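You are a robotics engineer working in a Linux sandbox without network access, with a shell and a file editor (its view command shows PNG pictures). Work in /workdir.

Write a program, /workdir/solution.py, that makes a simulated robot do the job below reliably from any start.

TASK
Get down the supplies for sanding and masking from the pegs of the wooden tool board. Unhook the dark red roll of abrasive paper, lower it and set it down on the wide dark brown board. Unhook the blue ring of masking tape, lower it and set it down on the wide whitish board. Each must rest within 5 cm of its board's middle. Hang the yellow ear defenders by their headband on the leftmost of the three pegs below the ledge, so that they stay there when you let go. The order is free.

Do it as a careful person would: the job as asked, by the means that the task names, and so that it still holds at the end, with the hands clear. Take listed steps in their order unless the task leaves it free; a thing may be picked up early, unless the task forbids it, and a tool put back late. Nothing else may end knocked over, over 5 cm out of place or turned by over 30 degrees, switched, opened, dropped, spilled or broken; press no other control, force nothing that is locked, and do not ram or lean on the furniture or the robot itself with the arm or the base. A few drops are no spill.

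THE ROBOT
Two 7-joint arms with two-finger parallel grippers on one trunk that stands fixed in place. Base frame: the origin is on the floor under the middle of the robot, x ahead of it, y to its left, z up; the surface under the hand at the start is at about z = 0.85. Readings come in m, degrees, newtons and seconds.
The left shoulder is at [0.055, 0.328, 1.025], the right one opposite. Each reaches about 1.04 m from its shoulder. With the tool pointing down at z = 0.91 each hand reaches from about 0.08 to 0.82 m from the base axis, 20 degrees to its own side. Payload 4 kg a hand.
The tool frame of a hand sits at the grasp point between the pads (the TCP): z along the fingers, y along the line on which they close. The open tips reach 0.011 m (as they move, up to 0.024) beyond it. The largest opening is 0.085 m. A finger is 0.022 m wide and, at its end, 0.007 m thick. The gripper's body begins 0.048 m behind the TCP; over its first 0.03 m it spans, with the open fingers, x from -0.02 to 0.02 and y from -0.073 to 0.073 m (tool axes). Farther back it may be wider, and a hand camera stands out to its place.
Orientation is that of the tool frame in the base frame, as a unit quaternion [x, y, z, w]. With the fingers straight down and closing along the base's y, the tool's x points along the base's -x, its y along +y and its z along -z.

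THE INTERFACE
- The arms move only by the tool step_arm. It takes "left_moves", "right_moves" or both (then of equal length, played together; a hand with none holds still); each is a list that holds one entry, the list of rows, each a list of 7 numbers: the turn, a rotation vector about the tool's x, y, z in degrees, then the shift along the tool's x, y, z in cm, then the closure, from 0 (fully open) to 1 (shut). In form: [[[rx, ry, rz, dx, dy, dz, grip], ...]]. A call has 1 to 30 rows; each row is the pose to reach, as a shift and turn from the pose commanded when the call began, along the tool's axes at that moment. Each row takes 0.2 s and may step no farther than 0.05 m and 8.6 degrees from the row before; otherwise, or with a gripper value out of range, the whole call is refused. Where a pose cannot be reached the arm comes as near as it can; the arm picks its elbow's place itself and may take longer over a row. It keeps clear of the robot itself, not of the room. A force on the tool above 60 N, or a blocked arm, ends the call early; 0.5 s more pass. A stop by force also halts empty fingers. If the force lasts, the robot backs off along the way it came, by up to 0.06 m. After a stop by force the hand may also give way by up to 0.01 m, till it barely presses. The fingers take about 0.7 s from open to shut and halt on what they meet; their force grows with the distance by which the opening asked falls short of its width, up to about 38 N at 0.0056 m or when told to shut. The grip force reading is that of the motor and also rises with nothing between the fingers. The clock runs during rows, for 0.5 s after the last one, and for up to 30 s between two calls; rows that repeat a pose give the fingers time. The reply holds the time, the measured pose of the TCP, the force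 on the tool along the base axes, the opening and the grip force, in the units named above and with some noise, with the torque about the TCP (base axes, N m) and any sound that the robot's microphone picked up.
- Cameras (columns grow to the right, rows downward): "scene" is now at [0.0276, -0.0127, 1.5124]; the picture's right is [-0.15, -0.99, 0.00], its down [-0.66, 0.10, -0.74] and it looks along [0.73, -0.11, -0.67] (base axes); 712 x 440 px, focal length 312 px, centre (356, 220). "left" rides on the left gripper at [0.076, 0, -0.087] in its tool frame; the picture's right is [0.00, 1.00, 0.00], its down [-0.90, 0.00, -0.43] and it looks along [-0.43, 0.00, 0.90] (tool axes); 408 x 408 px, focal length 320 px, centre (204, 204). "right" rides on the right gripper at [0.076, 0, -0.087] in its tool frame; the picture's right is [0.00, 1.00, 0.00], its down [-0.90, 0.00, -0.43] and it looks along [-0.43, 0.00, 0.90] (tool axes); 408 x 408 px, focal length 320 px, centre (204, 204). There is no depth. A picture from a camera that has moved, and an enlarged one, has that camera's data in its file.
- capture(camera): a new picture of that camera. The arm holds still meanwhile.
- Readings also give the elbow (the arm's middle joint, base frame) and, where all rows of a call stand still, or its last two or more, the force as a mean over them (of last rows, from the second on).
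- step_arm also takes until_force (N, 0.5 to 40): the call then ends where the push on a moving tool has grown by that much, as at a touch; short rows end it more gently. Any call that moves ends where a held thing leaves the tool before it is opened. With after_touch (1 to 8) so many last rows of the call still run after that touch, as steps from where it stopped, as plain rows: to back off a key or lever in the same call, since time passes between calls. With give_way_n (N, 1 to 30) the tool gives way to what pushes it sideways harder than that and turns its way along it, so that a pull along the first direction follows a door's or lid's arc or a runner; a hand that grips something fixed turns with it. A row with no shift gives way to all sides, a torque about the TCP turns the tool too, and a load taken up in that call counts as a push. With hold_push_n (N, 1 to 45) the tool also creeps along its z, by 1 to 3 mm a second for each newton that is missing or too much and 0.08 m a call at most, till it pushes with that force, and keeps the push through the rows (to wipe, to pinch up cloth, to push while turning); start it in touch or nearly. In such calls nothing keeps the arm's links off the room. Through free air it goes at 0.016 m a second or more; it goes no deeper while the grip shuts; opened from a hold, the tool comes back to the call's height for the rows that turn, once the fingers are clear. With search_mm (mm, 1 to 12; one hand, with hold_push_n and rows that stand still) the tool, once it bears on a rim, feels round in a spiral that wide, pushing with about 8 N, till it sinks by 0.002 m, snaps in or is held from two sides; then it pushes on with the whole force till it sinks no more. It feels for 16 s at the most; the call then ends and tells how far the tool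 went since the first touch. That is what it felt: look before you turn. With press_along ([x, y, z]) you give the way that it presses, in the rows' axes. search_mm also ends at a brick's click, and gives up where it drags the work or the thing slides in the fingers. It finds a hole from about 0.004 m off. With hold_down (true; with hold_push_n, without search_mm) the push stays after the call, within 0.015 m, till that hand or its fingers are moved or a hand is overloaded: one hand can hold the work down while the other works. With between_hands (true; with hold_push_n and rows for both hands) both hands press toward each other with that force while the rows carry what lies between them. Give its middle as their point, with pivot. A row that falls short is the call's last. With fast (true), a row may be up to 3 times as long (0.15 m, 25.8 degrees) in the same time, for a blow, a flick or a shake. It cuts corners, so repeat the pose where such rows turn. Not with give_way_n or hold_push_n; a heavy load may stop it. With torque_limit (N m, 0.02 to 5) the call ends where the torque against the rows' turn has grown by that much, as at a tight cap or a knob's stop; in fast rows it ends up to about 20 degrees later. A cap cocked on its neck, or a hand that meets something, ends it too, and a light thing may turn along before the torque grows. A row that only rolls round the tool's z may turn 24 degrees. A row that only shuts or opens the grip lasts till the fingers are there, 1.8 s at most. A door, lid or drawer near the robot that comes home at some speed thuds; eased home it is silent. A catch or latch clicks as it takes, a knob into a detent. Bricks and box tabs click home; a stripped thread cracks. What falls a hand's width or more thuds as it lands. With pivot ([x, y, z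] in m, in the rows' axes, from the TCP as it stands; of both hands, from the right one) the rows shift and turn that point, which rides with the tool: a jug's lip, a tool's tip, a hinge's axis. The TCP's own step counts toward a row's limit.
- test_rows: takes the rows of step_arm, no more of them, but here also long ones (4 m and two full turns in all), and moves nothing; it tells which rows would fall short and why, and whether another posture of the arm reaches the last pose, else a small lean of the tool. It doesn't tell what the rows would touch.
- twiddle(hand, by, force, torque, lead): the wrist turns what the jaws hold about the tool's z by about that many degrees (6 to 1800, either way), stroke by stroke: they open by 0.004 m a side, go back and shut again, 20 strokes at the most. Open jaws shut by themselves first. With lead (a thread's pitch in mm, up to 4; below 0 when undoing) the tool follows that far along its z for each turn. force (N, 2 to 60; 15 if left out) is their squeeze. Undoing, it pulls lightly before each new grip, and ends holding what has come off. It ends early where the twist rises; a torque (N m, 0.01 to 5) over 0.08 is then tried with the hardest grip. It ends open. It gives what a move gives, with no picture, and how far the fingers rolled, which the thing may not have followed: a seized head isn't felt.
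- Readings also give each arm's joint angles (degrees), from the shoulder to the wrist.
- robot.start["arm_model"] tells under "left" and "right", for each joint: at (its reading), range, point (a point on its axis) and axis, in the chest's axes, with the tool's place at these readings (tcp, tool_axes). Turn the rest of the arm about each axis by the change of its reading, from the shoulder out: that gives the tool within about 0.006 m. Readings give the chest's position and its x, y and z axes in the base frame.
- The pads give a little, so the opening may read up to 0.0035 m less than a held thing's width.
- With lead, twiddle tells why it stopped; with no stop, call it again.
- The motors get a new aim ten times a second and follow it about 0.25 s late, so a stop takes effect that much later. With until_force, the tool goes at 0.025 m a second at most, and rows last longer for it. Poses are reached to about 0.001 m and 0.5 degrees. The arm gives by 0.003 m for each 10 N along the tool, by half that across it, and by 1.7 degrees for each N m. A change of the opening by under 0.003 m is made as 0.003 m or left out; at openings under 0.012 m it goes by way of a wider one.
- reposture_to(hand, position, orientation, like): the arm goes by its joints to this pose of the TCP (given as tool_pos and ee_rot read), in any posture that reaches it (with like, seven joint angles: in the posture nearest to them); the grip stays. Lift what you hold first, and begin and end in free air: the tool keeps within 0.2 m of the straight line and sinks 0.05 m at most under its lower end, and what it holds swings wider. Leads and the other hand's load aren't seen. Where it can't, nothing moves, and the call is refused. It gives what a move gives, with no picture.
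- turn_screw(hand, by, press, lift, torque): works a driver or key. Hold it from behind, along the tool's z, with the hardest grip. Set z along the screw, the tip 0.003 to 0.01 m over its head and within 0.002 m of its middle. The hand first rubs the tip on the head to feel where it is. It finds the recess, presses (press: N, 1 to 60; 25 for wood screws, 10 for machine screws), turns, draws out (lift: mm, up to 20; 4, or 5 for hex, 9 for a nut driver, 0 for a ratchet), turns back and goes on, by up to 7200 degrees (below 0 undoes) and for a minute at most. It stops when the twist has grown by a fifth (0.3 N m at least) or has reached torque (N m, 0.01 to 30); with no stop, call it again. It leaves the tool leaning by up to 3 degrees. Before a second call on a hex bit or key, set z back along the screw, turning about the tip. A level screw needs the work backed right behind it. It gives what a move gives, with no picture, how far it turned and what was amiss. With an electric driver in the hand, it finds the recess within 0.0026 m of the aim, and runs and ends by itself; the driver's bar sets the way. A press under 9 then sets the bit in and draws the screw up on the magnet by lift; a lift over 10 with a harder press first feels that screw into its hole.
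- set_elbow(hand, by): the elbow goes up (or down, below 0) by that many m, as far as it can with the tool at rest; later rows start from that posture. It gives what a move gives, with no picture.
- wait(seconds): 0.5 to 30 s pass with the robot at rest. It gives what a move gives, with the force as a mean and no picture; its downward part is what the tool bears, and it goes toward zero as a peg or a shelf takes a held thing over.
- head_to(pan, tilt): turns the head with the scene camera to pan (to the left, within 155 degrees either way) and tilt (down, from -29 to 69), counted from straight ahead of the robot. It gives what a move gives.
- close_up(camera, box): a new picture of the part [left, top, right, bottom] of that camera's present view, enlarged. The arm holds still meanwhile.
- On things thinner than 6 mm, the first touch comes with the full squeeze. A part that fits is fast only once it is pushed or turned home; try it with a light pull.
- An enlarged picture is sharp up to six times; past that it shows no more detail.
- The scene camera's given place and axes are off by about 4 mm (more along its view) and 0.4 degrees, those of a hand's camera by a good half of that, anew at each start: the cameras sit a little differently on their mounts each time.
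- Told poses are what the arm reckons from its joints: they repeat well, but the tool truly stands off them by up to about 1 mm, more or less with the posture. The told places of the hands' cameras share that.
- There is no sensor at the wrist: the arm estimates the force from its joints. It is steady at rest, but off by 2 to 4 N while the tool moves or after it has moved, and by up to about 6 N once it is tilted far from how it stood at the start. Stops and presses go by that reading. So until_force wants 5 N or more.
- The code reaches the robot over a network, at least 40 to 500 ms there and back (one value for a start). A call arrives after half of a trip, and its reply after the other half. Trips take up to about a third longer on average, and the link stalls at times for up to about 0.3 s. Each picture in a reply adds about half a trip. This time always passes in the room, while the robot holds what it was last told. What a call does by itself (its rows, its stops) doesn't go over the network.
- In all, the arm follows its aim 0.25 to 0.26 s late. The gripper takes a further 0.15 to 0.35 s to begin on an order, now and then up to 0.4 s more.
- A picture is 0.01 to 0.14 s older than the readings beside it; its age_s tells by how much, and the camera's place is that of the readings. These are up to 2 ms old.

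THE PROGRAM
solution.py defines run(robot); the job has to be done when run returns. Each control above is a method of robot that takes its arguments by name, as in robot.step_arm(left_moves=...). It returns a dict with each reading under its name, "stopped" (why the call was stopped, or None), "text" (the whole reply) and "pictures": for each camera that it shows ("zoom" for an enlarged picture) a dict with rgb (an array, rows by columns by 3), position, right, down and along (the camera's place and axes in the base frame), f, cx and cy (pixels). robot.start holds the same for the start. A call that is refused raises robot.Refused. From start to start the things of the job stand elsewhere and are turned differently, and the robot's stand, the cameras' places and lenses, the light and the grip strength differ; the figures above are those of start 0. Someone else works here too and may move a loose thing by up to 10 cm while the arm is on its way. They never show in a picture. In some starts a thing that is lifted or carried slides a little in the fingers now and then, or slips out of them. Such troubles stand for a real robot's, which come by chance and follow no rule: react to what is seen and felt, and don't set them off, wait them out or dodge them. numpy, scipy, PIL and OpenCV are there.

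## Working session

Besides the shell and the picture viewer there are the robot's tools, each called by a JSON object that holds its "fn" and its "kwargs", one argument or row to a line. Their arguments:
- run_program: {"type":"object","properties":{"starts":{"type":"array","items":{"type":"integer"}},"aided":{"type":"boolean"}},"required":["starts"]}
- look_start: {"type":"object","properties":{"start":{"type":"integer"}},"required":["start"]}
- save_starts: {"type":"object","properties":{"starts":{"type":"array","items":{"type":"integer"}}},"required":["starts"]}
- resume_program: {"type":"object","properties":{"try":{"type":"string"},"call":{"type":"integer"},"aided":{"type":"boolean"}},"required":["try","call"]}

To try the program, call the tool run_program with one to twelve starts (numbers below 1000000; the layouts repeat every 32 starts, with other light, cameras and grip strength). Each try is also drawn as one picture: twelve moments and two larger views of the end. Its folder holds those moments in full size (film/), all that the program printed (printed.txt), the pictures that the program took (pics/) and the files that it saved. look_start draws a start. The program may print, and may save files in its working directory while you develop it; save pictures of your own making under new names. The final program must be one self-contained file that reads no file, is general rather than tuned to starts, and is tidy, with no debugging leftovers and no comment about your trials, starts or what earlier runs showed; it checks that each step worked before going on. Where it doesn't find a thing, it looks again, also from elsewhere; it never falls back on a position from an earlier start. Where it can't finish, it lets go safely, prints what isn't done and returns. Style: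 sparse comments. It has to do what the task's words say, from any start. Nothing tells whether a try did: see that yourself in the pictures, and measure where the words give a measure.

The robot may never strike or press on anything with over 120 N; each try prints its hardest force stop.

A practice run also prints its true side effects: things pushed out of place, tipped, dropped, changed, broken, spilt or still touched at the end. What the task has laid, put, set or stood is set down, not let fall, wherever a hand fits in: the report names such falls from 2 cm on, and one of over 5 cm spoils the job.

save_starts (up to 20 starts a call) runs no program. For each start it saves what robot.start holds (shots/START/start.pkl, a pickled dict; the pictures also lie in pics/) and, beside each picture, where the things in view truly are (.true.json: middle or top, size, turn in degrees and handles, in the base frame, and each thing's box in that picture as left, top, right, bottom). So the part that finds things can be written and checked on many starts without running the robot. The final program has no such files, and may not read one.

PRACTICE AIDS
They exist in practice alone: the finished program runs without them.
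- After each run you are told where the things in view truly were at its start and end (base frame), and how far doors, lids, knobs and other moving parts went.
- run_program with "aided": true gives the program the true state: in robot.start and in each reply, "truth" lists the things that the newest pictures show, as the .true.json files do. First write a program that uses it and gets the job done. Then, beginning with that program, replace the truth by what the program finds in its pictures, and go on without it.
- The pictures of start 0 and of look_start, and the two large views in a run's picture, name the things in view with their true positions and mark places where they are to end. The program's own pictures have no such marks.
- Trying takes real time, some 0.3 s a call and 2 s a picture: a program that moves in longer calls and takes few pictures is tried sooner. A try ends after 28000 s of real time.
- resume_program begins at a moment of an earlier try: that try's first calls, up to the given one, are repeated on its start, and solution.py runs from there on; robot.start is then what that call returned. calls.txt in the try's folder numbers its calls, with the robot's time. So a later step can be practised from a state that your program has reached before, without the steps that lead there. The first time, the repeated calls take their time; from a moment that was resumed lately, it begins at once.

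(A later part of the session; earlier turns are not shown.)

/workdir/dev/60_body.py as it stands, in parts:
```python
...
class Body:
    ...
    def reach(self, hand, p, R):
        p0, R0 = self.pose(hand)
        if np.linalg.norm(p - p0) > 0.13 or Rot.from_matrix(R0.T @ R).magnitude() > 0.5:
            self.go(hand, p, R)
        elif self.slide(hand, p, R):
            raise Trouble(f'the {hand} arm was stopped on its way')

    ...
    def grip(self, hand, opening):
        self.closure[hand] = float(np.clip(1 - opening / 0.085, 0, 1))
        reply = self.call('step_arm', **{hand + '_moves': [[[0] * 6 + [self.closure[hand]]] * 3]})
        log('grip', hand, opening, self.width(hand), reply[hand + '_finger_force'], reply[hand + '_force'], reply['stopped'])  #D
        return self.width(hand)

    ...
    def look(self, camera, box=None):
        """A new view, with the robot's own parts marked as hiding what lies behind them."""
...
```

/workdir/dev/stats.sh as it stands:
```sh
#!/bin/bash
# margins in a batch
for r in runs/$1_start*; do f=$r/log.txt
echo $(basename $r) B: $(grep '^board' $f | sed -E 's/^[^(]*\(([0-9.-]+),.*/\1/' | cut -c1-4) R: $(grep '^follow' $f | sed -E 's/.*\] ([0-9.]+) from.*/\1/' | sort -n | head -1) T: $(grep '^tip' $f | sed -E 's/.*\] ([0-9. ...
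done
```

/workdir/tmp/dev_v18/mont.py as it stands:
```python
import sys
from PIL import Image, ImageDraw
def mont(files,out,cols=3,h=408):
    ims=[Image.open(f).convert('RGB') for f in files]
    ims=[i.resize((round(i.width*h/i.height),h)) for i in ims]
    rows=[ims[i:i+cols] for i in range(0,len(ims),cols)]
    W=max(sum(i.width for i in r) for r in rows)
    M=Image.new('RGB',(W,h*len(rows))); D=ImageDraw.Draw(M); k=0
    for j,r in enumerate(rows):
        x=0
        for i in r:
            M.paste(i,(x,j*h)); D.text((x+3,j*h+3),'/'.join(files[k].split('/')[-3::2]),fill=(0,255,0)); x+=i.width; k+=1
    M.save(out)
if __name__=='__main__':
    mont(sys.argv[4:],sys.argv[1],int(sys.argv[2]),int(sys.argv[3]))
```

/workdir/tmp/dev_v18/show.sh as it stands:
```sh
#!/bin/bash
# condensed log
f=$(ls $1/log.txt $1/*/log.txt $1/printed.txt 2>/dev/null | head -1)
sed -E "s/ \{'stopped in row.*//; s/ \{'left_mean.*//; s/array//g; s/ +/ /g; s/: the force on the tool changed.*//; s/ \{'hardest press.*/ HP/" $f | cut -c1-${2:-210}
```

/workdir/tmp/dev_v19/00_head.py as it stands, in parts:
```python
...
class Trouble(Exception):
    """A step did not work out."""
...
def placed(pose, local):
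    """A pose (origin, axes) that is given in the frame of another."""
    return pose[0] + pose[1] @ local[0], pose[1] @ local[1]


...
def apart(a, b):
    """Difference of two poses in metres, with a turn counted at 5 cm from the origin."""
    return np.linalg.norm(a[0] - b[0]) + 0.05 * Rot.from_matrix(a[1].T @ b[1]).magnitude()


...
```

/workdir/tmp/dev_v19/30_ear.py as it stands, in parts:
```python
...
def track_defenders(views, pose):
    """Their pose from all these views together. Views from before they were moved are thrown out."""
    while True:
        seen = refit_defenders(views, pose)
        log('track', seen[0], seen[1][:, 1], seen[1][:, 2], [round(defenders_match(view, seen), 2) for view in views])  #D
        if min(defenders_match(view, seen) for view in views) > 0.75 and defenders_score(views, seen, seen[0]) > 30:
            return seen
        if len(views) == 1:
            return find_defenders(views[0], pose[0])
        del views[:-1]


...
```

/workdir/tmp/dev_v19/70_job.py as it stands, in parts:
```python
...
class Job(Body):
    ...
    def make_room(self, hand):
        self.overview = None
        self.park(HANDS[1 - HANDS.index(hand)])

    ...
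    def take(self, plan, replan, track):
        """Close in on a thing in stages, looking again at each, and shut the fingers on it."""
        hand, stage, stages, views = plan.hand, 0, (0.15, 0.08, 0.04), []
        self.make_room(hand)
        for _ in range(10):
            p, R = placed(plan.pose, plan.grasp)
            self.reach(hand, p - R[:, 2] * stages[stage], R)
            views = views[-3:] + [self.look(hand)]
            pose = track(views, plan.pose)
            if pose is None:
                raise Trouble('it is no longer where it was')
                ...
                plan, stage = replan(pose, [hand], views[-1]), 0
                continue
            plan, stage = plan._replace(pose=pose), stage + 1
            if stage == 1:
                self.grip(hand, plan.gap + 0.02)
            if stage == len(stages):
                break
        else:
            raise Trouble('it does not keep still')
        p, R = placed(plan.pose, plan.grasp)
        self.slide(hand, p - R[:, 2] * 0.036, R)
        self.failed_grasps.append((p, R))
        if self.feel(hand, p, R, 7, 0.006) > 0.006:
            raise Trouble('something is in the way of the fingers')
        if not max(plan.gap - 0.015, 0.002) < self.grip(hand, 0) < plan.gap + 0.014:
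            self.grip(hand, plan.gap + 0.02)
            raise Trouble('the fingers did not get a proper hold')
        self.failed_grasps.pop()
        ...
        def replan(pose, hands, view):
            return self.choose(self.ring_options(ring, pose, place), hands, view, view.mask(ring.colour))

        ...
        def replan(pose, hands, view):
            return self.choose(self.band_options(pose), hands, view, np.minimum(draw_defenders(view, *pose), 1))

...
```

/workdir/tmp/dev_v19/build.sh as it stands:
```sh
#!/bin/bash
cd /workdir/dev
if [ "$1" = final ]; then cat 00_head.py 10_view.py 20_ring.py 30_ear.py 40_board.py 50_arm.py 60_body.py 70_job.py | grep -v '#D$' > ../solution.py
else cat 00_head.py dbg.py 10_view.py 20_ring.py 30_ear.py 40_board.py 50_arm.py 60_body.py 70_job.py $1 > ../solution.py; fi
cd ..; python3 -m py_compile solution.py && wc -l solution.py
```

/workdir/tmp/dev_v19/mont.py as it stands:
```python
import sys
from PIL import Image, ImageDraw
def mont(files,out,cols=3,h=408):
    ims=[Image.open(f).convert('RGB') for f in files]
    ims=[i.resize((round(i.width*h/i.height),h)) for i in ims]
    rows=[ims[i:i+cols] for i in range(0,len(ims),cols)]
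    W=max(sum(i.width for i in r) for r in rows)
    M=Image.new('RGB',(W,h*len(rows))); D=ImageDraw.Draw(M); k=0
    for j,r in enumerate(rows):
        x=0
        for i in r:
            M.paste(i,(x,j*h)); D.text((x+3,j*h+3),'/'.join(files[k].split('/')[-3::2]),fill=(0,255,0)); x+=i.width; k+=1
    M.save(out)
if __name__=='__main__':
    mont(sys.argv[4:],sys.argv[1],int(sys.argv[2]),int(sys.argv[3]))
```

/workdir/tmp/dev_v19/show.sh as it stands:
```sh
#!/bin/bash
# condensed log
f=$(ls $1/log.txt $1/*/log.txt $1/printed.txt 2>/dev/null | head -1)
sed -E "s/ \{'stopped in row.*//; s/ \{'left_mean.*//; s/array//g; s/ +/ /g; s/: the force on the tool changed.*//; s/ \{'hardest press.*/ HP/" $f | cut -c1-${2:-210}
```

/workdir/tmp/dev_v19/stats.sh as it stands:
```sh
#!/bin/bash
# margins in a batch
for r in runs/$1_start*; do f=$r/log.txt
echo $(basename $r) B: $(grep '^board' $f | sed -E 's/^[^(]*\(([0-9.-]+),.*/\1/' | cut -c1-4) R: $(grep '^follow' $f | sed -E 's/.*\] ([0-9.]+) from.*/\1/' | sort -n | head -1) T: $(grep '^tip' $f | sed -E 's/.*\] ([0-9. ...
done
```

View /workdir/tmp/m.png

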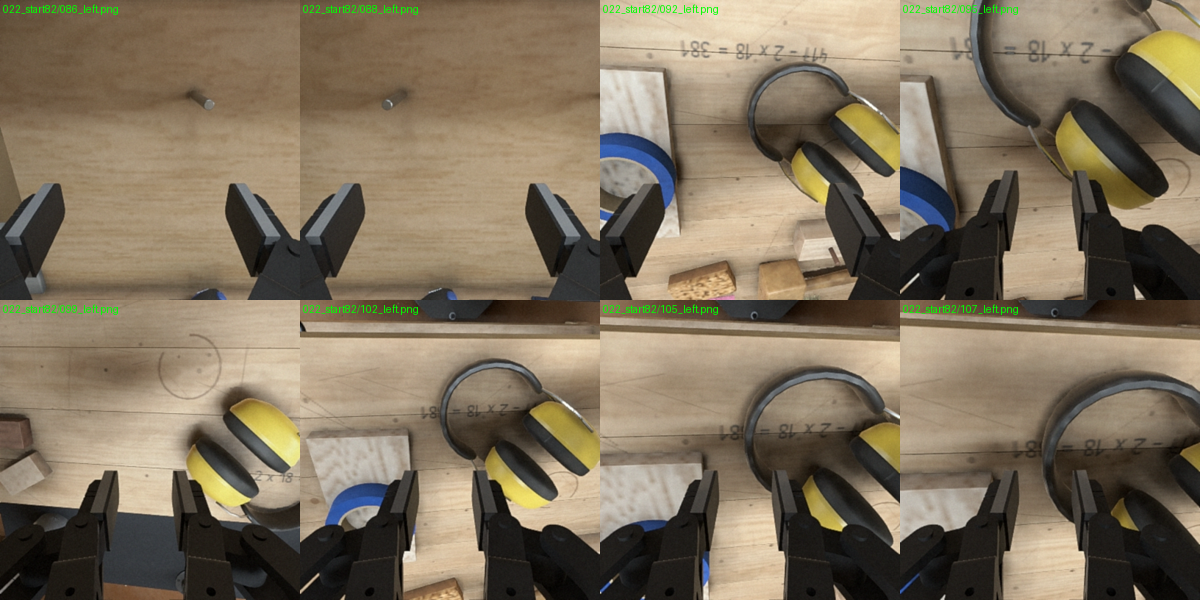

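```bash
cd /workdir; python3 - <<'EOF'
p='dev/70_job.py'; s=open(p).read()
old=s[s.index("        hand, stage, stages, views = plan.hand"):s.index("        else:\n            raise Trouble('it does not keep still')")]
new='''        hand, guess, stage, stages, views = plan.hand, plan.pose, 0, (0.15, 0.08, 0.04), []
        self.make_room(hand)
        for _ in range(12):
            p, R = placed(plan.pose, plan.grasp)
            self.reach(hand, p - R[:, 2] * stages[stage], R)
            views = views[-3:] + [self.look(hand)]
            pose = track(views, guess)
            guess = pose or guess
            if pose is not None and apart(pose, plan.pose) < 0.022:
                plan, stage = plan._replace(pose=pose), stage + 1
                if stage == len(stages):
                    break
                if stage == 1:
                    self.grip(hand, plan.gap + 0.02)
            elif stage:
                stage = 0  # a close view is too narrow to tell where a thing has gone
            elif pose is None:
                raise Trouble('it is no longer where it was')
            else:
                plan = replan(pose, [hand], views[-1])
'''
s=s.replace(old,new); open(p,'w').write(s)
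p='dev/30_ear.py'; s=open(p).read()
s=s.replace("for view in views) > 0.75 and","for view in views) > 0.68 and"); open(p,'w').write(s)
EOF
dev/build.sh
```

```text
1423 solution.py
```

{"fn": "run_program", "kwargs": {
  "starts": [108,82,64,110,111,112,113,115,128,129,130,131]
}}

```text
start 108: the program ran to its end; ended at 224 s after 100 calls; force stops 0; side effects: none; picture: runs/024_start108/film.png
truly, at the start (base frame, m): abrasive roll middle [0.97, 0.0, 1.207], turned -78.0 degrees; walnut board middle [0.417, -0.225, 0.861], turned 19.0 degrees; masking tape middle [0.972, 0.25, 1.194], turned -103.0 degrees; ash board middle [0.519, 0.05, 0.86], turned 168.0 degrees; ear defenders middle [0.443, 0.294, 0.891], turned -99.0 degrees; left peg top [1.01, 0.25, 1.229], turned -90.0 degrees; right dowel middle [0.62, 0.31, 0.898], slid to 0.0 (shut 0.0, open 0.014); ash offcut middle [0.315, 0.54, 0.862], turned -60.0 degrees; oak rail middle [0.57, -0.45, 0.865], turned -97.0 degrees; walnut offcut middle [0.38, 0.57, 0.862], turned -90.0 degrees; left dowel middle [0.62, 0.45, 0.898], slid to 0.0 (shut 0.0, open 0.014); dowelled rail middle [0.62, 0.38, 0.87], turned -90.0 degrees; walnut block middle [0.48, 0.63, 0.867], turned -96.0 degrees; glue brush middle [0.67, -0.43, 0.857], turned -90.0 degrees
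truly, at the end (base frame, m): abrasive roll middle [0.417, -0.224, 0.89], turned 6.0 degrees; walnut board middle [0.417, -0.225, 0.861], turned 19.0 degrees; masking tape middle [0.52, 0.049, 0.882], turned -177.0 degrees; ash board middle [0.519, 0.05, 0.86], turned 168.0 degrees; ear defenders middle [0.991, 0.248, 1.144], turned -89.0 degrees; left peg top [1.01, 0.25, 1.229], turned -90.0 degrees; ash offcut middle [0.315, 0.54, 0.862], turned -60.0 degrees; walnut offcut middle [0.38, 0.57, 0.862], turned -90.0 degrees; walnut block middle [0.48, 0.63, 0.867], turned -96.0 degrees; oak rail middle [0.57, -0.45, 0.865], turned -97.0 degrees
truly, parts that move: right dowel slides from 0 (shut) to 14 (open) mm: 0 at the start, 0 to 0 on the way, 0 at the end; left dowel slides from 0 (shut) to 14 (open) mm: 0 at the start, 0 to 0 on the way, 0 at the end; middle bench drawer slides from 0 (shut) to 360 (open) mm: 0 at the start, 0 to 0 on the way, 0 at the end; left bench drawer slides from 0 (shut) to 360 (open) mm: 0 at the start, 0 to 0 on the way, 0 at the end; drill guard turns from 0 (shut) to 100 (open) degrees: 0 at the start, 0 to 0 on the way, 0 at the end; drill feed lever turns from 0 (shut) to 100 (open) degrees: -0 at the start, -0 to -0 on the way, -0 at the end
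All done.

start 82: the program ran to its end; ended at 236 s after 103 calls; force stops 0; side effects: none; picture: runs/024_start82/film.png
truly, at the start (base frame, m): abrasive roll middle [0.92, -0.25, 1.207], turned -78.0 degrees; walnut board middle [0.395, -0.416, 0.861], turned 174.0 degrees; masking tape middle [0.922, 0.0, 1.194], turned -103.0 degrees; ash board middle [0.418, -0.232, 0.86], turned 179.0 degrees; ear defenders middle [0.362, -0.005, 0.891], turned 143.0 degrees; left peg top [0.96, 0.0, 1.229], turned -90.0 degrees; walnut offcut middle [0.33, 0.32, 0.862], turned -90.0 degrees; walnut block middle [0.43, 0.38, 0.867], turned -96.0 degrees; ash offcut middle [0.265, 0.29, 0.862], turned -60.0 degrees; ash block middle [0.45, 0.52, 0.867], turned -82.0 degrees; left dowel middle [0.57, 0.2, 0.898], slid to 0.0 (shut 0.0, open 0.014); dowelled rail middle [0.57, 0.13, 0.87], turned -90.0 degrees; right dowel middle [0.57, 0.06, 0.898], slid to 0.0 (shut 0.0, open 0.014); felt polishing block middle [0.7, -0.32, 0.871], turned -57.0 degrees; middle bench drawer middle [0.429, -0.375, 0.695], slid to 0.0 (shut 0.0, open 0.36); sanding block middle [0.68, -0.15, 0.865], turned -73.0 degrees
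truly, at the end (base frame, m): abrasive roll middle [0.399, -0.418, 0.89], turned 163.0 degrees; walnut board middle [0.395, -0.416, 0.861], turned 174.0 degrees; masking tape middle [0.42, -0.23, 0.882], turned 7.0 degrees; ash board middle [0.418, -0.232, 0.86], turned 179.0 degrees; ear defenders middle [0.931, 0.001, 1.144], turned -93.0 degrees; left peg top [0.96, 0.0, 1.229], turned -90.0 degrees; walnut offcut middle [0.33, 0.32, 0.862], turned -90.0 degrees; ash offcut middle [0.265, 0.29, 0.862], turned -60.0 degrees; walnut block middle [0.43, 0.38, 0.867], turned -96.0 degrees; ash block middle [0.45, 0.52, 0.867], turned -82.0 degrees
truly, parts that move: left dowel slides from 0 (shut) to 14 (open) mm: 0 at the start, 0 to 0 on the way, 0 at the end; right dowel slides from 0 (shut) to 14 (open) mm: 0 at the start, 0 to 0 on the way, 0 at the end; middle bench drawer slides from 0 (shut) to 360 (open) mm: 0 at the start, 0 to 0 on the way, 0 at the end; left bench drawer slides from 0 (shut) to 360 (open) mm: 0 at the start, 0 to 0 on the way, 0 at the end
All done.

start 64: the program ran to its end; ended at 211 s after 102 calls; force stops 0; side effects: none; picture: runs/024_start64/film.png
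truly, at the start (base frame, m): abrasive roll middle [0.92, -0.25, 1.207], turned -78.0 degrees; walnut board middle [0.491, -0.449, 0.861], turned 93.0 degrees; masking tape middle [0.922, 0.0, 1.194], turned -103.0 degrees; ash board middle [0.521, -0.177, 0.86], turned -86.0 degrees; ear defenders middle [0.316, 0.128, 0.891], turned -11.0 degrees; left peg top [0.96, 0.0, 1.229], turned -90.0 degrees; walnut offcut middle [0.33, 0.32, 0.862], turned -90.0 degrees; walnut block middle [0.43, 0.38, 0.867], turned -96.0 degrees; drill guard middle [0.602, 0.502, 1.189], turned to 0.0 degrees (shut 0.0, open 100.0); ash offcut middle [0.265, 0.29, 0.862], turned -60.0 degrees; drill chuck middle [0.65, 0.5, 1.192], turned to 0.0 degrees (shut 0.0, open 360.0); ash block middle [0.45, 0.52, 0.867], turned -82.0 degrees; left dowel middle [0.57, 0.2, 0.898], slid to 0.0 (shut 0.0, open 0.014); dowelled rail middle [0.57, 0.13, 0.87], turned -90.0 degrees; drill feed lever middle [0.674, 0.422, 1.376], turned to -0.0 degrees (shut 0.0, open 100.0); felt polishing block middle [0.7, -0.32, 0.871], turned -57.0 degrees
truly, at the end (base frame, m): abrasive roll middle [0.494, -0.449, 0.89], turned -96.0 degrees; walnut board middle [0.491, -0.449, 0.861], turned 93.0 degrees; masking tape middle [0.524, -0.177, 0.882], turned -78.0 degrees; ash board middle [0.521, -0.177, 0.86], turned -86.0 degrees; ear defenders middle [0.935, 0.003, 1.144], turned -108.0 degrees; left peg top [0.96, 0.0, 1.229], turned -90.0 degrees; drill guard middle [0.602, 0.502, 1.189], turned to 0.0 degrees (shut 0.0, open 100.0); walnut offcut middle [0.33, 0.32, 0.862], turned -90.0 degrees; ash offcut middle [0.265, 0.29, 0.862], turned -60.0 degrees; walnut block middle [0.43, 0.38, 0.867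], turned -96.0 degrees; ash block middle [0.45, 0.52, 0.867], turned -82.0 degrees; drill chuck middle [0.65, 0.5, 1.192], turned to 0.0 degrees (shut 0.0, open 360.0); drill feed lever middle [0.674, 0.422, 1.376], turned to -0.0 degrees (shut 0.0, open 100.0)
truly, parts that move: drill guard turns from 0 (shut) to 100 (open) degrees: 0 at the start, 0 to 0 on the way, 0 at the end; drill chuck turns from 0 (shut) to 360 (open) degrees: 0 at the start, 0 to 0 on the way, 0 at the end; left dowel slides from 0 (shut) to 14 (open) mm: 0 at the start, 0 to 0 on the way, 0 at the end; drill feed lever turns from 0 (shut) to 100 (open) degrees: -0 at the start, -0 to -0 on the way, -0 at the end; middle bench drawer slides from 0 (shut) to 360 (open) mm: 0 at the start, 0 to 0 on the way, 0 at the end; left bench drawer slides from 0 (shut) to 360 (open) mm: 0 at the start, 0 to 0 on the way, 0 at the end; drill belt lid turns from 0 (shut) to 105 (open) degrees: -0 at the start, -0 to -0 on the way, -0 at the end
All done.

start 110: the program ran to its end; ended at 204 s after 100 calls; force stops 0; side effects: none; picture: runs/024_start110/film.png
truly, at the start (base frame, m): abrasive roll middle [0.92, -0.05, 1.207], turned -78.0 degrees; walnut board middle [0.372, -0.267, 0.861], turned 94.0 degrees; masking tape middle [0.922, 0.2, 1.194], turned -103.0 degrees; ash board middle [0.545, -0.01, 0.86], turned 89.0 degrees; ear defenders middle [0.377, -0.002, 0.891], turned 166.0 degrees; left peg top [0.96, 0.2, 1.229], turned -90.0 degrees; left dowel middle [0.57, 0.4, 0.898], slid to 0.0 (shut 0.0, open 0.014); right dowel middle [0.57, 0.26, 0.898], slid to 0.0 (shut 0.0, open 0.014); dowelled rail middle [0.57, 0.33, 0.87], turned -90.0 degrees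; ash offcut middle [0.265, 0.49, 0.862], turned -60.0 degrees; walnut offcut middle [0.33, 0.52, 0.862], turned -90.0 degrees; oak rail middle [0.52, -0.5, 0.865], turned -97.0 degrees; walnut block middle [0.43, 0.58, 0.867], turned -96.0 degrees; glue brush middle [0.62, -0.48, 0.857], turned -90.0 degrees; wooden mallet middle [0.7, 0.31, 0.88], turned -87.0 degrees; glue pot middle [0.7, -0.44, 0.873], turned -90.0 degrees
truly, at the end (base frame, m): abrasive roll middle [0.371, -0.268, 0.89], turned -97.0 degrees; walnut board middle [0.372, -0.267, 0.861], turned 94.0 degrees; masking tape middle [0.546, -0.005, 0.882], turned -85.0 degrees; ash board middle [0.545, -0.01, 0.86], turned 89.0 degrees; ear defenders middle [0.936, 0.2, 1.144], turned -90.0 degrees; left peg top [0.96, 0.2, 1.229], turned -90.0 degrees; ash offcut middle [0.265, 0.49, 0.862], turned -60.0 degrees; walnut offcut middle [0.33, 0.52, 0.862], turned -90.0 degrees; walnut block middle [0.43, 0.58, 0.867], turned -96.0 degrees; oak rail middle [0.52, -0.5, 0.865], turned -97.0 degrees; left dowel middle [0.57, 0.4, 0.898], slid to 0.0 (shut 0.0, open 0.014); dowelled rail middle [0.57, 0.33, 0.87], turned -90.0 degrees
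truly, parts that move: left dowel slides from 0 (shut) to 14 (open) mm: 0 at the start, 0 to 0 on the way, 0 at the end; right dowel slides from 0 (shut) to 14 (open) mm: 0 at the start, 0 to 0 on the way, 0 at the end
All done.

start 111: the program ran to its end; ended at 198 s after 99 calls; force stops 0; side effects: none; picture: runs/024_start111/film.png
truly, at the start (base frame, m): abrasive roll middle [0.97, -0.1, 1.207], turned -78.0 degrees; walnut board middle [0.419, -0.266, 0.861], turned 99.0 degrees; masking tape middle [0.972, 0.15, 1.194], turned -103.0 degrees; ash board middle [0.533, -0.042, 0.86], turned -178.0 degrees; ear defenders middle [0.372, 0.241, 0.891], turned 144.0 degrees; left peg top [1.01, 0.15, 1.229], turned -90.0 degrees; ash offcut middle [0.315, 0.44, 0.862], turned -60.0 degrees; walnut offcut middle [0.38, 0.47, 0.862], turned -90.0 degrees; left dowel middle [0.62, 0.35, 0.898], slid to 0.0 (shut 0.0, open 0.014); walnut block middle [0.48, 0.53, 0.867], turned -96.0 degrees; right dowel middle [0.62, 0.21, 0.898], slid to 0.0 (shut 0.0, open 0.014); dowelled rail middle [0.62, 0.28, 0.87], turned -90.0 degrees; oak rail middle [0.57, -0.55, 0.865], turned -97.0 degrees; drill guard middle [0.652, 0.652, 1.189], turned to 0.0 degrees (shut 0.0, open 100.0); ash block middle [0.5, 0.67, 0.867], turned -82.0 degrees; left bench drawer middle [0.479, 0.365, 0.695], slid to 0.0 (shut 0.0, open 0.36)
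truly, at the end (base frame, m): abrasive roll middle [0.422, -0.263, 0.89], turned -92.0 degrees; walnut board middle [0.419, -0.266, 0.861], turned 99.0 degrees; masking tape middle [0.534, -0.046, 0.882], turned -171.0 degrees; ash board middle [0.533, -0.042, 0.86], turned -178.0 degrees; ear defenders middle [0.984, 0.149, 1.144], turned -88.0 degrees; left peg top [1.01, 0.15, 1.229], turned -90.0 degrees; ash offcut middle [0.315, 0.44, 0.862], turned -60.0 degrees; walnut offcut middle [0.38, 0.47, 0.862], turned -90.0 degrees; walnut block middle [0.48, 0.53, 0.867], turned -96.0 degrees; drill guard middle [0.652, 0.652, 1.189], turned to 0.0 degrees (shut 0.0, open 100.0); drill stop button middle [0.634, 0.634, 1.325], slid to -0.0 (shut 0.0, open 0.004); oak rail middle [0.57, -0.55, 0.865], turned -97.0 degrees; ash block middle [0.5, 0.67, 0.867], turned -82.0 degrees
truly, parts that move: left dowel slides from 0 (shut) to 14 (open) mm: 0 at the start, 0 to 0 on the way, 0 at the end; right dowel slides from 0 (shut) to 14 (open) mm: 0 at the start, 0 to 0 on the way, 0 at the end; drill guard turns from 0 (shut) to 100 (open) degrees: 0 at the start, 0 to 0 on the way, 0 at the end; left bench drawer slides from 0 (shut) to 360 (open) mm: 0 at the start, 0 to 0 on the way, 0 at the end; drill stop button slides from 0 (shut) to 4 (open) mm: -0 at the start, -0 to -0 on the way, -0 at the end; drill chuck turns from 0 (shut) to 360 (open) degrees: 0 at the start, 0 to 0 on the way, 0 at the end; drill feed lever turns from 0 (shut) to 100 (open) degrees: -0 at the start, -0 to -0 on the way, -0 at the end; drill quill slides from 0 (shut) to 60 (open) mm: -0 at the start, -0 to -0 on the way, -0 at the end
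All done.

start 112: the program ran to its end; ended at 221 s after 103 calls; force stops 0; side effects: none; picture: runs/024_start112/film.png
truly, at the start (base frame, m): abrasive roll middle [0.92, -0.15, 1.207], turned -78.0 degrees; walnut board middle [0.406, -0.354, 0.861], turned -29.0 degrees; masking tape middle [0.922, 0.1, 1.194], turned -103.0 degrees; ash board middle [0.55, -0.07, 0.86], turned -96.0 degrees; ear defenders middle [0.353, 0.027, 0.891], turned -161.0 degrees; left peg top [0.96, 0.1, 1.229], turned -90.0 degrees; walnut offcut middle [0.33, 0.42, 0.862], turned -90.0 degrees; ash offcut middle [0.265, 0.39, 0.862], turned -60.0 degrees; walnut block middle [0.43, 0.48, 0.867], turned -96.0 degrees; left dowel middle [0.57, 0.3, 0.898], slid to 0.0 (shut 0.0, open 0.014); dowelled rail middle [0.57, 0.23, 0.87], turned -90.0 degrees; ash block middle [0.45, 0.62, 0.867], turned -82.0 degrees; oak rail middle [0.52, -0.6, 0.865], turned -97.0 degrees; drill feed lever middle [0.674, 0.522, 1.376], turned to -0.0 degrees (shut 0.0, open 100.0); felt polishing block middle [0.7, -0.22, 0.871], turned -57.0 degrees; oil dish middle [0.72, -0.37, 0.873], turned -90.0 degrees
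truly, at the end (base frame, m): abrasive roll middle [0.405, -0.351, 0.89], turned -41.0 degrees; walnut board middle [0.406, -0.354, 0.861], turned -29.0 degrees; masking tape middle [0.551, -0.068, 0.882], turned -91.0 degrees; ash board middle [0.55, -0.07, 0.86], turned -96.0 degrees; ear defenders middle [0.934, 0.099, 1.144], turned -88.0 degrees; left peg top [0.96, 0.1, 1.229], turned -90.0 degrees; ash offcut middle [0.265, 0.39, 0.862], turned -60.0 degrees; walnut offcut middle [0.33, 0.42, 0.862], turned -90.0 degrees; walnut block middle [0.43, 0.48, 0.867], turned -96.0 degrees; drill guard middle [0.602, 0.602, 1.189], turned to 0.0 degrees (shut 0.0, open 100.0); ash block middle [0.45, 0.62, 0.867], turned -82.0 degrees; drill chuck middle [0.65, 0.6, 1.192], turned to 0.0 degrees (shut 0.0, open 360.0); oak rail middle [0.52, -0.6, 0.865], turned -97.0 degrees
truly, parts that move: left dowel slides from 0 (shut) to 14 (open) mm: 0 at the start, 0 to 0 on the way, 0 at the end; drill feed lever turns from 0 (shut) to 100 (open) degrees: -0 at the start, -0 to -0 on the way, -0 at the end; middle bench drawer slides from 0 (shut) to 360 (open) mm: 0 at the start, 0 to 0 on the way, 0 at the end; drill guard turns from 0 (shut) to 100 (open) degrees: 0 at the start, 0 to 0 on the way, 0 at the end; drill chuck turns from 0 (shut) to 360 (open) degrees: 0 at the start, 0 to 0 on the way, 0 at the end; left bench drawer slides from 0 (shut) to 360 (open) mm: 0 at the start, 0 to 0 on the way, 0 at the end; right dowel slides from 0 (shut) to 14 (open) mm: 0 at the start, 0 to 0 on the way, 0 at the end
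All done.

start 113: the program ran to its end; ended at 209 s after 99 calls; force stops 0; side effects: none; picture: runs/024_start113/film.png
truly, at the start (base frame, m): abrasive roll middle [0.92, -0.25, 1.207], turned -78.0 degrees; walnut board middle [0.512, -0.445, 0.861], turned 90.0 degrees; masking tape middle [0.922, 0.0, 1.194], turned -103.0 degrees; ash board middle [0.55, -0.17, 0.86], turned -96.0 degrees; ear defenders middle [0.35, -0.07, 0.891], turned 162.0 degrees; left peg top [0.96, 0.0, 1.229], turned -90.0 degrees; walnut offcut middle [0.33, 0.32, 0.862], turned -90.0 degrees; walnut block middle [0.43, 0.38, 0.867], turned -96.0 degrees; ash offcut middle [0.265, 0.29, 0.862], turned -60.0 degrees; ash block middle [0.45, 0.52, 0.867], turned -82.0 degrees; left dowel middle [0.57, 0.2, 0.898], slid to 0.0 (shut 0.0, open 0.014); dowelled rail middle [0.57, 0.13, 0.87], turned -90.0 degrees; right dowel middle [0.57, 0.06, 0.898], slid to 0.0 (shut 0.0, open 0.014); felt polishing block middle [0.7, -0.32, 0.871], turned -57.0 degrees; middle bench drawer middle [0.429, -0.375, 0.695], slid to 0.0 (shut 0.0, open 0.36); sanding block middle [0.68, -0.15, 0.865], turned -73.0 degrees
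truly, at the end (base frame, m): abrasive roll middle [0.515, -0.44, 0.89], turned -101.0 degrees; walnut board middle [0.512, -0.445, 0.861], turned 90.0 degrees; masking tape middle [0.552, -0.172, 0.882], turned -85.0 degrees; ash board middle [0.55, -0.17, 0.86], turned -96.0 degrees; ear defenders middle [0.937, 0.0, 1.143], turned -81.0 degrees; left peg top [0.96, 0.0, 1.229], turned -90.0 degrees; walnut offcut middle [0.33, 0.32, 0.862], turned -90.0 degrees; ash offcut middle [0.265, 0.29, 0.862], turned -60.0 degrees; walnut block middle [0.43, 0.38, 0.867], turned -96.0 degrees; ash block middle [0.45, 0.52, 0.867], turned -82.0 degrees
truly, parts that move: left dowel slides from 0 (shut) to 14 (open) mm: 0 at the start, 0 to 0 on the way, 0 at the end; right dowel slides from 0 (shut) to 14 (open) mm: 0 at the start, 0 to 0 on the way, 0 at the end; middle bench drawer slides from 0 (shut) to 360 (open) mm: 0 at the start, 0 to 0 on the way, 0 at the end
All done.

start 115: the program ran to its end; ended at 229 s after 101 calls; force stops 0; side effects: none; picture: runs/024_start115/film.png
truly, at the start (base frame, m): abrasive roll middle [0.92, -0.05, 1.207], turned -78.0 degrees; walnut board middle [0.386, -0.255, 0.861], turned 23.0 degrees; masking tape middle [0.922, 0.2, 1.194], turned -103.0 degrees; ash board middle [0.55, 0.03, 0.86], turned -96.0 degrees; ear defenders middle [0.323, 0.303, 0.891], turned -36.0 degrees; left peg top [0.96, 0.2, 1.229], turned -90.0 degrees; left dowel middle [0.57, 0.4, 0.898], slid to 0.0 (shut 0.0, open 0.014); right dowel middle [0.57, 0.26, 0.898], slid to 0.0 (shut 0.0, open 0.014); dowelled rail middle [0.57, 0.33, 0.87], turned -90.0 degrees; ash offcut middle [0.265, 0.49, 0.862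], turned -60.0 degrees; walnut offcut middle [0.33, 0.52, 0.862], turned -90.0 degrees; oak rail middle [0.52, -0.5, 0.865], turned -97.0 degrees; walnut block middle [0.43, 0.58, 0.867], turned -96.0 degrees; glue brush middle [0.62, -0.48, 0.857], turned -90.0 degrees; wooden mallet middle [0.7, 0.31, 0.88], turned -87.0 degrees; glue pot middle [0.7, -0.44, 0.873], turned -90.0 degrees
truly, at the end (base frame, m): abrasive roll middle [0.387, -0.253, 0.89], turned -165.0 degrees; walnut board middle [0.386, -0.255, 0.861], turned 23.0 degrees; masking tape middle [0.55, 0.034, 0.882], turned -87.0 degrees; ash board middle [0.55, 0.03, 0.86], turned -96.0 degrees; ear defenders middle [0.933, 0.2, 1.144], turned -97.0 degrees; left peg top [0.96, 0.2, 1.229], turned -90.0 degrees; ash offcut middle [0.265, 0.49, 0.862], turned -60.0 degrees; walnut offcut middle [0.33, 0.52, 0.862], turned -90.0 degrees; walnut block middle [0.43, 0.58, 0.867], turned -96.0 degrees; oak rail middle [0.52, -0.5, 0.865], turned -97.0 degrees; drill guard middle [0.602, 0.702, 1.189], turned to 0.0 degrees (shut 0.0, open 100.0); dowelled rail middle [0.57, 0.33, 0.87], turned -90.0 degrees
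truly, parts that move: left dowel slides from 0 (shut) to 14 (open) mm: 0 at the start, 0 to 0 on the way, 0 at the end; right dowel slides from 0 (shut) to 14 (open) mm: 0 at the start, 0 to 0 on the way, 0 at the end; drill guard turns from 0 (shut) to 100 (open) degrees: 0 at the start, 0 to 0 on the way, 0 at the end; drill chuck turns from 0 (shut) to 360 (open) degrees: 0 at the start, 0 to 0 on the way, 0 at the end; drill quill slides from 0 (shut) to 60 (open) mm: -0 at the start, -0 to -0 on the way, -0 at the end; drill feed lever turns from 0 (shut) to 100 (open) degrees: -0 at the start, -0 to -0 on the way, -0 at the end; middle bench drawer slides from 0 (shut) to 360 (open) mm: 0 at the start, 0 to 0 on the way, 0 at the end; left bench drawer slides from 0 (shut) to 360 (open) mm: 0 at the start, 0 to 0 on the way, 0 at the end
All done.

start 128: the program ran to its end; ended at 205 s after 103 calls; force stops 0; side effects: none; picture: runs/024_start128/film.png
truly, at the start (base frame, m): abrasive roll middle [0.92, -0.25, 1.207], turned -78.0 degrees; walnut board middle [0.491, -0.449, 0.861], turned 93.0 degrees; masking tape middle [0.922, 0.0, 1.194], turned -103.0 degrees; ash board middle [0.521, -0.177, 0.86], turned -86.0 degrees; ear defenders middle [0.316, 0.128, 0.891], turned -11.0 degrees; left peg top [0.96, 0.0, 1.229], turned -90.0 degrees; walnut offcut middle [0.33, 0.32, 0.862], turned -90.0 degrees; walnut block middle [0.43, 0.38, 0.867], turned -96.0 degrees; ash offcut middle [0.265, 0.29, 0.862], turned -60.0 degrees; ash block middle [0.45, 0.52, 0.867], turned -82.0 degrees; left dowel middle [0.57, 0.2, 0.898], slid to 0.0 (shut 0.0, open 0.014); dowelled rail middle [0.57, 0.13, 0.87], turned -90.0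 degrees; felt polishing block middle [0.7, -0.32, 0.871], turned -57.0 degrees; middle bench drawer middle [0.429, -0.375, 0.695], slid to 0.0 (shut 0.0, open 0.36); sanding block middle [0.68, -0.15, 0.865], turned -73.0 degrees
truly, at the end (base frame, m): abrasive roll middle [0.495, -0.452, 0.89], turned -101.0 degrees; walnut board middle [0.491, -0.449, 0.861], turned 93.0 degrees; masking tape middle [0.525, -0.176, 0.882], turned -79.0 degrees; ash board middle [0.521, -0.177, 0.86], turned -86.0 degrees; ear defenders middle [0.936, -0.001, 1.144], turned -95.0 degrees; left peg top [0.96, 0.0, 1.229], turned -90.0 degrees; walnut offcut middle [0.33, 0.32, 0.862], turned -90.0 degrees; ash offcut middle [0.265, 0.29, 0.862], turned -60.0 degrees; walnut block middle [0.43, 0.38, 0.867], turned -96.0 degrees; ash block middle [0.45, 0.52, 0.867], turned -82.0 degrees
truly, parts that move: left dowel slides from 0 (shut) to 14 (open) mm: 0 at the start, 0 to 0 on the way, 0 at the end; middle bench drawer slides from 0 (shut) to 360 (open) mm: 0 at the start, 0 to 0 on the way, 0 at the end; left bench drawer slides from 0 (shut) to 360 (open) mm: 0 at the start, 0 to 0 on the way, 0 at the end
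All done.

start 129: the program ran to its end; ended at 225 s after 106 calls; force stops 0; side effects: none; picture: runs/024_start129/film.png
truly, at the start (base frame, m): abrasive roll middle [0.92, -0.05, 1.207], turned -78.0 degrees; walnut board middle [0.409, -0.167, 0.861], turned -48.0 degrees; masking tape middle [0.922, 0.2, 1.194], turned -103.0 degrees; ash board middle [0.404, 0.073, 0.86], turned -173.0 degrees; ear defenders middle [0.322, 0.284, 0.891], turned 148.0 degrees; left peg top [0.96, 0.2, 1.229], turned -90.0 degrees; left dowel middle [0.57, 0.4, 0.898], slid to 0.0 (shut 0.0, open 0.014); right dowel middle [0.57, 0.26, 0.898], slid to 0.0 (shut 0.0, open 0.014); dowelled rail middle [0.57, 0.33, 0.87], turned -90.0 degrees; ash offcut middle [0.265, 0.49, 0.862], turned -60.0 degrees; walnut offcut middle [0.33, 0.52, 0.862], turned -90.0 degrees; oak rail middle [0.52, -0.5, 0.865], turned -97.0 degrees; walnut block middle [0.43, 0.58, 0.867], turned -96.0 degrees; glue brush middle [0.62, -0.48, 0.857], turned -90.0 degrees; wooden mallet middle [0.7, 0.31, 0.88], turned -87.0 degrees; glue pot middle [0.7, -0.44, 0.873], turned -90.0 degrees
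truly, at the end (base frame, m): abrasive roll middle [0.411, -0.162, 0.89], turned -56.0 degrees; walnut board middle [0.409, -0.167, 0.861], turned -48.0 degrees; masking tape middle [0.407, 0.072, 0.882], turned -161.0 degrees; ash board middle [0.404, 0.073, 0.86], turned -173.0 degrees; ear defenders middle [0.931, 0.199, 1.145], turned -93.0 degrees; left peg top [0.96, 0.2, 1.229], turned -90.0 degrees; ash offcut middle [0.265, 0.49, 0.862], turned -60.0 degrees; walnut offcut middle [0.33, 0.52, 0.862], turned -90.0 degrees; walnut block middle [0.43, 0.58, 0.867], turned -96.0 degrees; oak rail middle [0.52, -0.5, 0.865], turned -97.0 degrees; drill guard middle [0.602, 0.702, 1.189], turned to 0.0 degrees (shut 0.0, open 100.0); drill stop button middle [0.584, 0.684, 1.325], slid to -0.0 (shut 0.0, open 0.004); drill start button middle [0.584, 0.716, 1.325], slid to -0.0 (shut 0.0, open 0.004); dowelled rail middle [0.57, 0.33, 0.87], turned -90.0 degrees
truly, parts that move: left dowel slides from 0 (shut) to 14 (open) mm: 0 at the start, 0 to 0 on the way, 0 at the end; right dowel slides from 0 (shut) to 14 (open) mm: 0 at the start, 0 to 0 on the way, 0 at the end; drill guard turns from 0 (shut) to 100 (open) degrees: 0 at the start, 0 to 0 on the way, 0 at the end; drill stop button slides from 0 (shut) to 4 (open) mm: -0 at the start, -0 to -0 on the way, -0 at the end; drill start button slides from 0 (shut) to 4 (open) mm: -0 at the start, -0 to -0 on the way, -0 at the end; drill chuck turns from 0 (shut) to 360 (open) degrees: 0 at the start, 0 to 0 on the way, 0 at the end; drill feed lever turns from 0 (shut) to 100 (open) degrees: -0 at the start, -0 to -0 on the way, -0 at the end; drill quill slides from 0 (shut) to 60 (open) mm: -0 at the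 start, -0 to -0 on the way, -0 at the end
All done.

start 130: the program ran to its end; ended at 268 s after 109 calls; force stops 0; side effects: none; picture: runs/024_start130/film.png
truly, at the start (base frame, m): abrasive roll middle [0.92, 0.05, 1.207], turned -78.0 degrees; walnut board middle [0.391, -0.124, 0.861], turned 35.0 degrees; masking tape middle [0.922, 0.3, 1.194], turned -103.0 degrees; ash board middle [0.55, 0.13, 0.86], turned -96.0 degrees; ear defenders middle [0.324, 0.146, 0.891], turned 158.0 degrees; left peg top [0.96, 0.3, 1.229], turned -90.0 degrees; right dowel middle [0.57, 0.36, 0.898], slid to 0.0 (shut 0.0, open 0.014); oak rail middle [0.52, -0.4, 0.865], turned -97.0 degrees; dowelled rail middle [0.57, 0.43, 0.87], turned -90.0 degrees; glue brush middle [0.62, -0.38, 0.857], turned -90.0 degrees; ash offcut middle [0.265, 0.59, 0.862], turned -60.0 degrees; walnut offcut middle [0.33, 0.62, 0.862], turned -90.0 degrees; wood shaving middle [0.49, -0.6, 0.852], turned -128.0 degrees; wooden mallet middle [0.7, 0.41, 0.88], turned -87.0 degrees; glue pot middle [0.7, -0.34, 0.873], turned -90.0 degrees; walnut block middle [0.43, 0.68, 0.867], turned -96.0 degrees
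truly, at the end (base frame, m): abrasive roll middle [0.393, -0.127, 0.89], turned -155.0 degrees; walnut board middle [0.391, -0.124, 0.861], turned 35.0 degrees; masking tape middle [0.553, 0.129, 0.882], turned -84.0 degrees; ash board middle [0.55, 0.13, 0.86], turned -96.0 degrees; ear defenders middle [0.935, 0.299, 1.144], turned -88.0 degrees; left peg top [0.96, 0.3, 1.229], turned -90.0 degrees; ash offcut middle [0.265, 0.59, 0.862], turned -60.0 degrees; walnut offcut middle [0.33, 0.62, 0.862], turned -90.0 degrees; oak rail middle [0.52, -0.4, 0.865], turned -97.0 degrees; walnut block middle [0.43, 0.68, 0.867], turned -96.0 degrees; wood shaving middle [0.49, -0.6, 0.852], turned -128.0 degrees; dowelled rail middle [0.57, 0.43, 0.87], turned -90.0 degrees
truly, parts that move: right dowel slides from 0 (shut) to 14 (open) mm: 0 at the start, 0 to 0 on the way, 0 at the end; middle bench drawer slides from 0 (shut) to 360 (open) mm: 0 at the start, 0 to 0 on the way, 0 at the end; left bench drawer slides from 0 (shut) to 360 (open) mm: 0 at the start, 0 to 0 on the way, 0 at the end; drill feed lever turns from 0 (shut) to 100 (open) degrees: -0 at the start, -0 to -0 on the way, -0 at the end
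All done.

start 131: the program ran to its end; ended at 256 s after 100 calls; force stops 0; side effects: none; picture: runs/024_start131/film.png
truly, at the start (base frame, m): abrasive roll middle [0.92, -0.25, 1.207], turned -78.0 degrees; walnut board middle [0.394, -0.369, 0.861], turned 3.0 degrees; masking tape middle [0.922, 0.0, 1.194], turned -103.0 degrees; ash board middle [0.384, -0.16, 0.86], turned 16.0 degrees; ear defenders middle [0.384, 0.121, 0.891], turned -169.0 degrees; left peg top [0.96, 0.0, 1.229], turned -90.0 degrees; walnut offcut middle [0.33, 0.32, 0.862], turned -90.0 degrees; walnut block middle [0.43, 0.38, 0.867], turned -96.0 degrees; drill guard middle [0.602, 0.502, 1.189], turned to 0.0 degrees (shut 0.0, open 100.0); ash offcut middle [0.265, 0.29, 0.862], turned -60.0 degrees; drill chuck middle [0.65, 0.5, 1.192], turned to 0.0 degrees (shut 0.0, open 360.0); ash block middle [0.45, 0.52, 0.867], turned -82.0 degrees; left dowel middle [0.57, 0.2, 0.898], slid to 0.0 (shut 0.0, open 0.014); drill quill middle [0.65, 0.5, 1.284], slid to -0.0 (shut 0.0, open 0.06); dowelled rail middle [0.57, 0.13, 0.87], turned -90.0 degrees; drill feed lever middle [0.674, 0.422, 1.376], turned to -0.0 degrees (shut 0.0, open 100.0)
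truly, at the end (base frame, m): abrasive roll middle [0.396, -0.37, 0.89], turned 172.0 degrees; walnut board middle [0.394, -0.369, 0.861], turned 3.0 degrees; masking tape middle [0.388, -0.162, 0.882], turned -153.0 degrees; ash board middle [0.384, -0.16, 0.86], turned 16.0 degrees; ear defenders middle [0.934, -0.001, 1.144], turned -85.0 degrees; left peg top [0.96, 0.0, 1.229], turned -90.0 degrees; drill guard middle [0.602, 0.502, 1.189], turned to 0.0 degrees (shut 0.0, open 100.0); walnut offcut middle [0.33, 0.32, 0.862], turned -90.0 degrees; drill stop button middle [0.584, 0.484, 1.325], slid to -0.0 (shut 0.0, open 0.004); ash offcut middle [0.265, 0.29, 0.862], turned -60.0 degrees; drill start button middle [0.584, 0.516, 1.325], slid to -0.0 (shut 0.0, open 0.004); walnut block middle [0.43, 0.38, 0.867], turned -96.0 degrees; ash block middle [0.45, 0.52, 0.867], turned -82.0 degrees; drill chuck middle [0.65, 0.5, 1.192], turned to 0.0 degrees (shut 0.0, open 360.0); drill quill middle [0.65, 0.5, 1.284], slid to -0.0 (shut 0.0, open 0.06); drill feed lever middle [0.674, 0.422, 1.376], turned to -0.0 degrees (shut 0.0, open 100.0)
truly, parts that move: drill guard turns from 0 (shut) to 100 (open) degrees: 0 at the start, 0 to 0 on the way, 0 at the end; drill chuck turns from 0 (shut) to 360 (open) degrees: 0 at the start, 0 to 0 on the way, 0 at the end; left dowel slides from 0 (shut) to 14 (open) mm: 0 at the start, 0 to 0 on the way, 0 at the end; drill quill slides from 0 (shut) to 60 (open) mm: -0 at the start, -0 to -0 on the way, -0 at the end; drill feed lever turns from 0 (shut) to 100 (open) degrees: -0 at the start, -0 to -0 on the way, -0 at the end; middle bench drawer slides from 0 (shut) to 360 (open) mm: 0 at the start, 0 to 0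 on the way, 0 at the end; drill stop button slides from 0 (shut) to 4 (open) mm: -0 at the start, -0 to -0 on the way, -0 at the end; drill start button slides from 0 (shut) to 4 (open) mm: -0 at the start, -0 to -0 on the way, -0 at the end
All done.
```

```bash
cd /workdir; dev/stats.sh 022 | sed -E 's/ B:.* P:/ P:/'; dev/stats.sh 024 | sed -E 's/ B:.* R:/ R:/'; for s in 78 81; do dev/show.sh runs/022_start$s 150 | grep -E '^(tip|held|aim|on_peg)' ; done; grep -h '^aim' runs/02[1-4]_start*/log.txt | sed 's/np.float64//g' | tr -d '(),' | awk '$2!="None"{print $6}' | sort -n | awk '{a[NR]=$1} END{print NR,a[1],a[int(NR*.02)],a[int(NR*.05)],a[int(NR*.2)],a[int(NR*.5)]}'; ls runs/022_start78/film; python3 dev/mont.py tmp/m.png 4 300 $(ls runs/022_start78/pics/*_[lr]*t.png | tail -2) $(ls runs/022_start81/pics/*_[lr]*t.png | tail -2)
```

```text
022_start100 P: 0.0018:0.97 -0.0106:0.98
022_start114 P: 0.0043:0.96 0.0028:0.98
022_start76 P: 0.0014:0.96 -0.001:0.97
022_start77 P: 0.0004:0.97 -0.0067:0.96
022_start78 P: -0.0089:0.97 -0.0044:0.98
022_start79 P: -0.0002:0.96 0.0015:0.93
022_start80 P: 0.0045:0.97 -0.0014:0.98
022_start81 P: -0.0075:0.97 -0.003:0.98
022_start82 P: 0.0001:0.95 0.003:0.96
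022_start83 P: 0.0021:0.96 -0.0048:0.98
022_start96 P: -0.0017:0.97 0.0049:0.97
022_start99 P: 0.0039:0.93 0.0002:0.96
024_start108 R: 0.89 T: 0.21 H: 0.94 P: 0.0023:0.97 0.0044:0.98
024_start110 R: 0.89 T: 0.21 H: 0.92 P: 0.002:0.96 -0.0067:0.97
024_start111 R: 0.87 T: 0.22 H: 0.99 P: -0.0019:0.97 0.0019:0.97
024_start112 R: 0.89 T: 0.23 H: 0.97 P: 0.0017:0.97 -0.0032:0.98
024_start113 R: 0.89 T: 0.18 H: 0.91 P: 0.0022:0.97 0.0007:0.97
024_start115 R: 0.88 T: 0.21 H: 0.99 P: 0.0027:0.96 0.0024:0.97
024_start128 R: 0.9 T: 0.20 H: 0.99 P: 0.0045:0.97 0.0006:0.96
024_start129 R: 0.89 T: 0.22 H: 0.98 P: -0.0018:0.95 -0.0184:0.97
024_start130 R: 0.9 T: 0.20 H: 0.98 P: 0.0005:0.96 -0.0061:0.97
024_start131 R: 0.9 T: 0.22 H: 0.99 P: 0.0025:0.97 -0.0013:0.96
024_start64 R: 0.89 T: 0.21 H: 0.98 P: -0.0103:0.98 0.0045:0.97
024_start82 R: 0.9 T: 0.19 H: 0.98 P: -0.0022:0.96 -0.0051:0.97
tip [0.9233 0.2003 1.2248] 0.21363291 was [0.9213 0.2013 1.2228]
held [ 0.0072 -0.0509 -0.0042] 0.0347 [13.7694 9.0665 2.8653] 0.95
aim (-9.653473483741188, 0, 0, 0.026, 0.0303, 0.4)
held [-0.002 -0.0534 0.0132] 0.0318 [-9.7437 -3.2767 -8.8891] 0.98
aim (-9.451946255284168, 0, 0, 0.026, 0.0225, 0.6)
held [-0.0021 -0.0534 0.0153] 0.0033 [-1.4 -0.1439 0.2349] 0.99
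aim (-9.305387630993826, 2, 0, 0.026, 0.0256, 0.6)
on_peg [-0.0089 -0.003 0.0041] 0.97 3.5293862681422183
on_peg [-0.0044 -0.0013 0.0069] 0.98 2.5529824047160496
tip [ 0.9206 -0.0058 1.2302] 0.1995073 was [ 0.9186 -0.0038 1.2302]
held [ 0.0034 -0.0522 0.008 ] 0.0148 [8.6424 0.4428 0.0069] 0.99
aim (-8.447384487241022, 2, 6, 0.026, 0.036, 1.2)
held [-0.0012 -0.0525 0.0185] 0.017 [-5.4509 2.3653 -2.4366] 0.98
aim (-8.454605565584728, 0, 6, 0.026, 0.0263, 1.3)
held [-0.0013 -0.0524 0.0201] 0.0023 [-0.5261 0.3676 0.2302] 0.98
aim (-8.494796407705294, 0, 6, 0.026, 0.0253, 1.3)
on_peg [-0.0075 -0.0097 0.0038] 0.97 5.8880605293039645
on_peg [-0.003 -0.0001 0.0036] 0.98 6.048146329986205
144 0.0096 0.0108 0.0168 0.0217 0.0253
00_0s.png
01_14s.png
02_32s.png
03_47s.png
04_64s.png
05_80s.png
06_103s.png
07_125s.png
08_149s.png
09_172s.png
10_209s.png
11_227s.png
```

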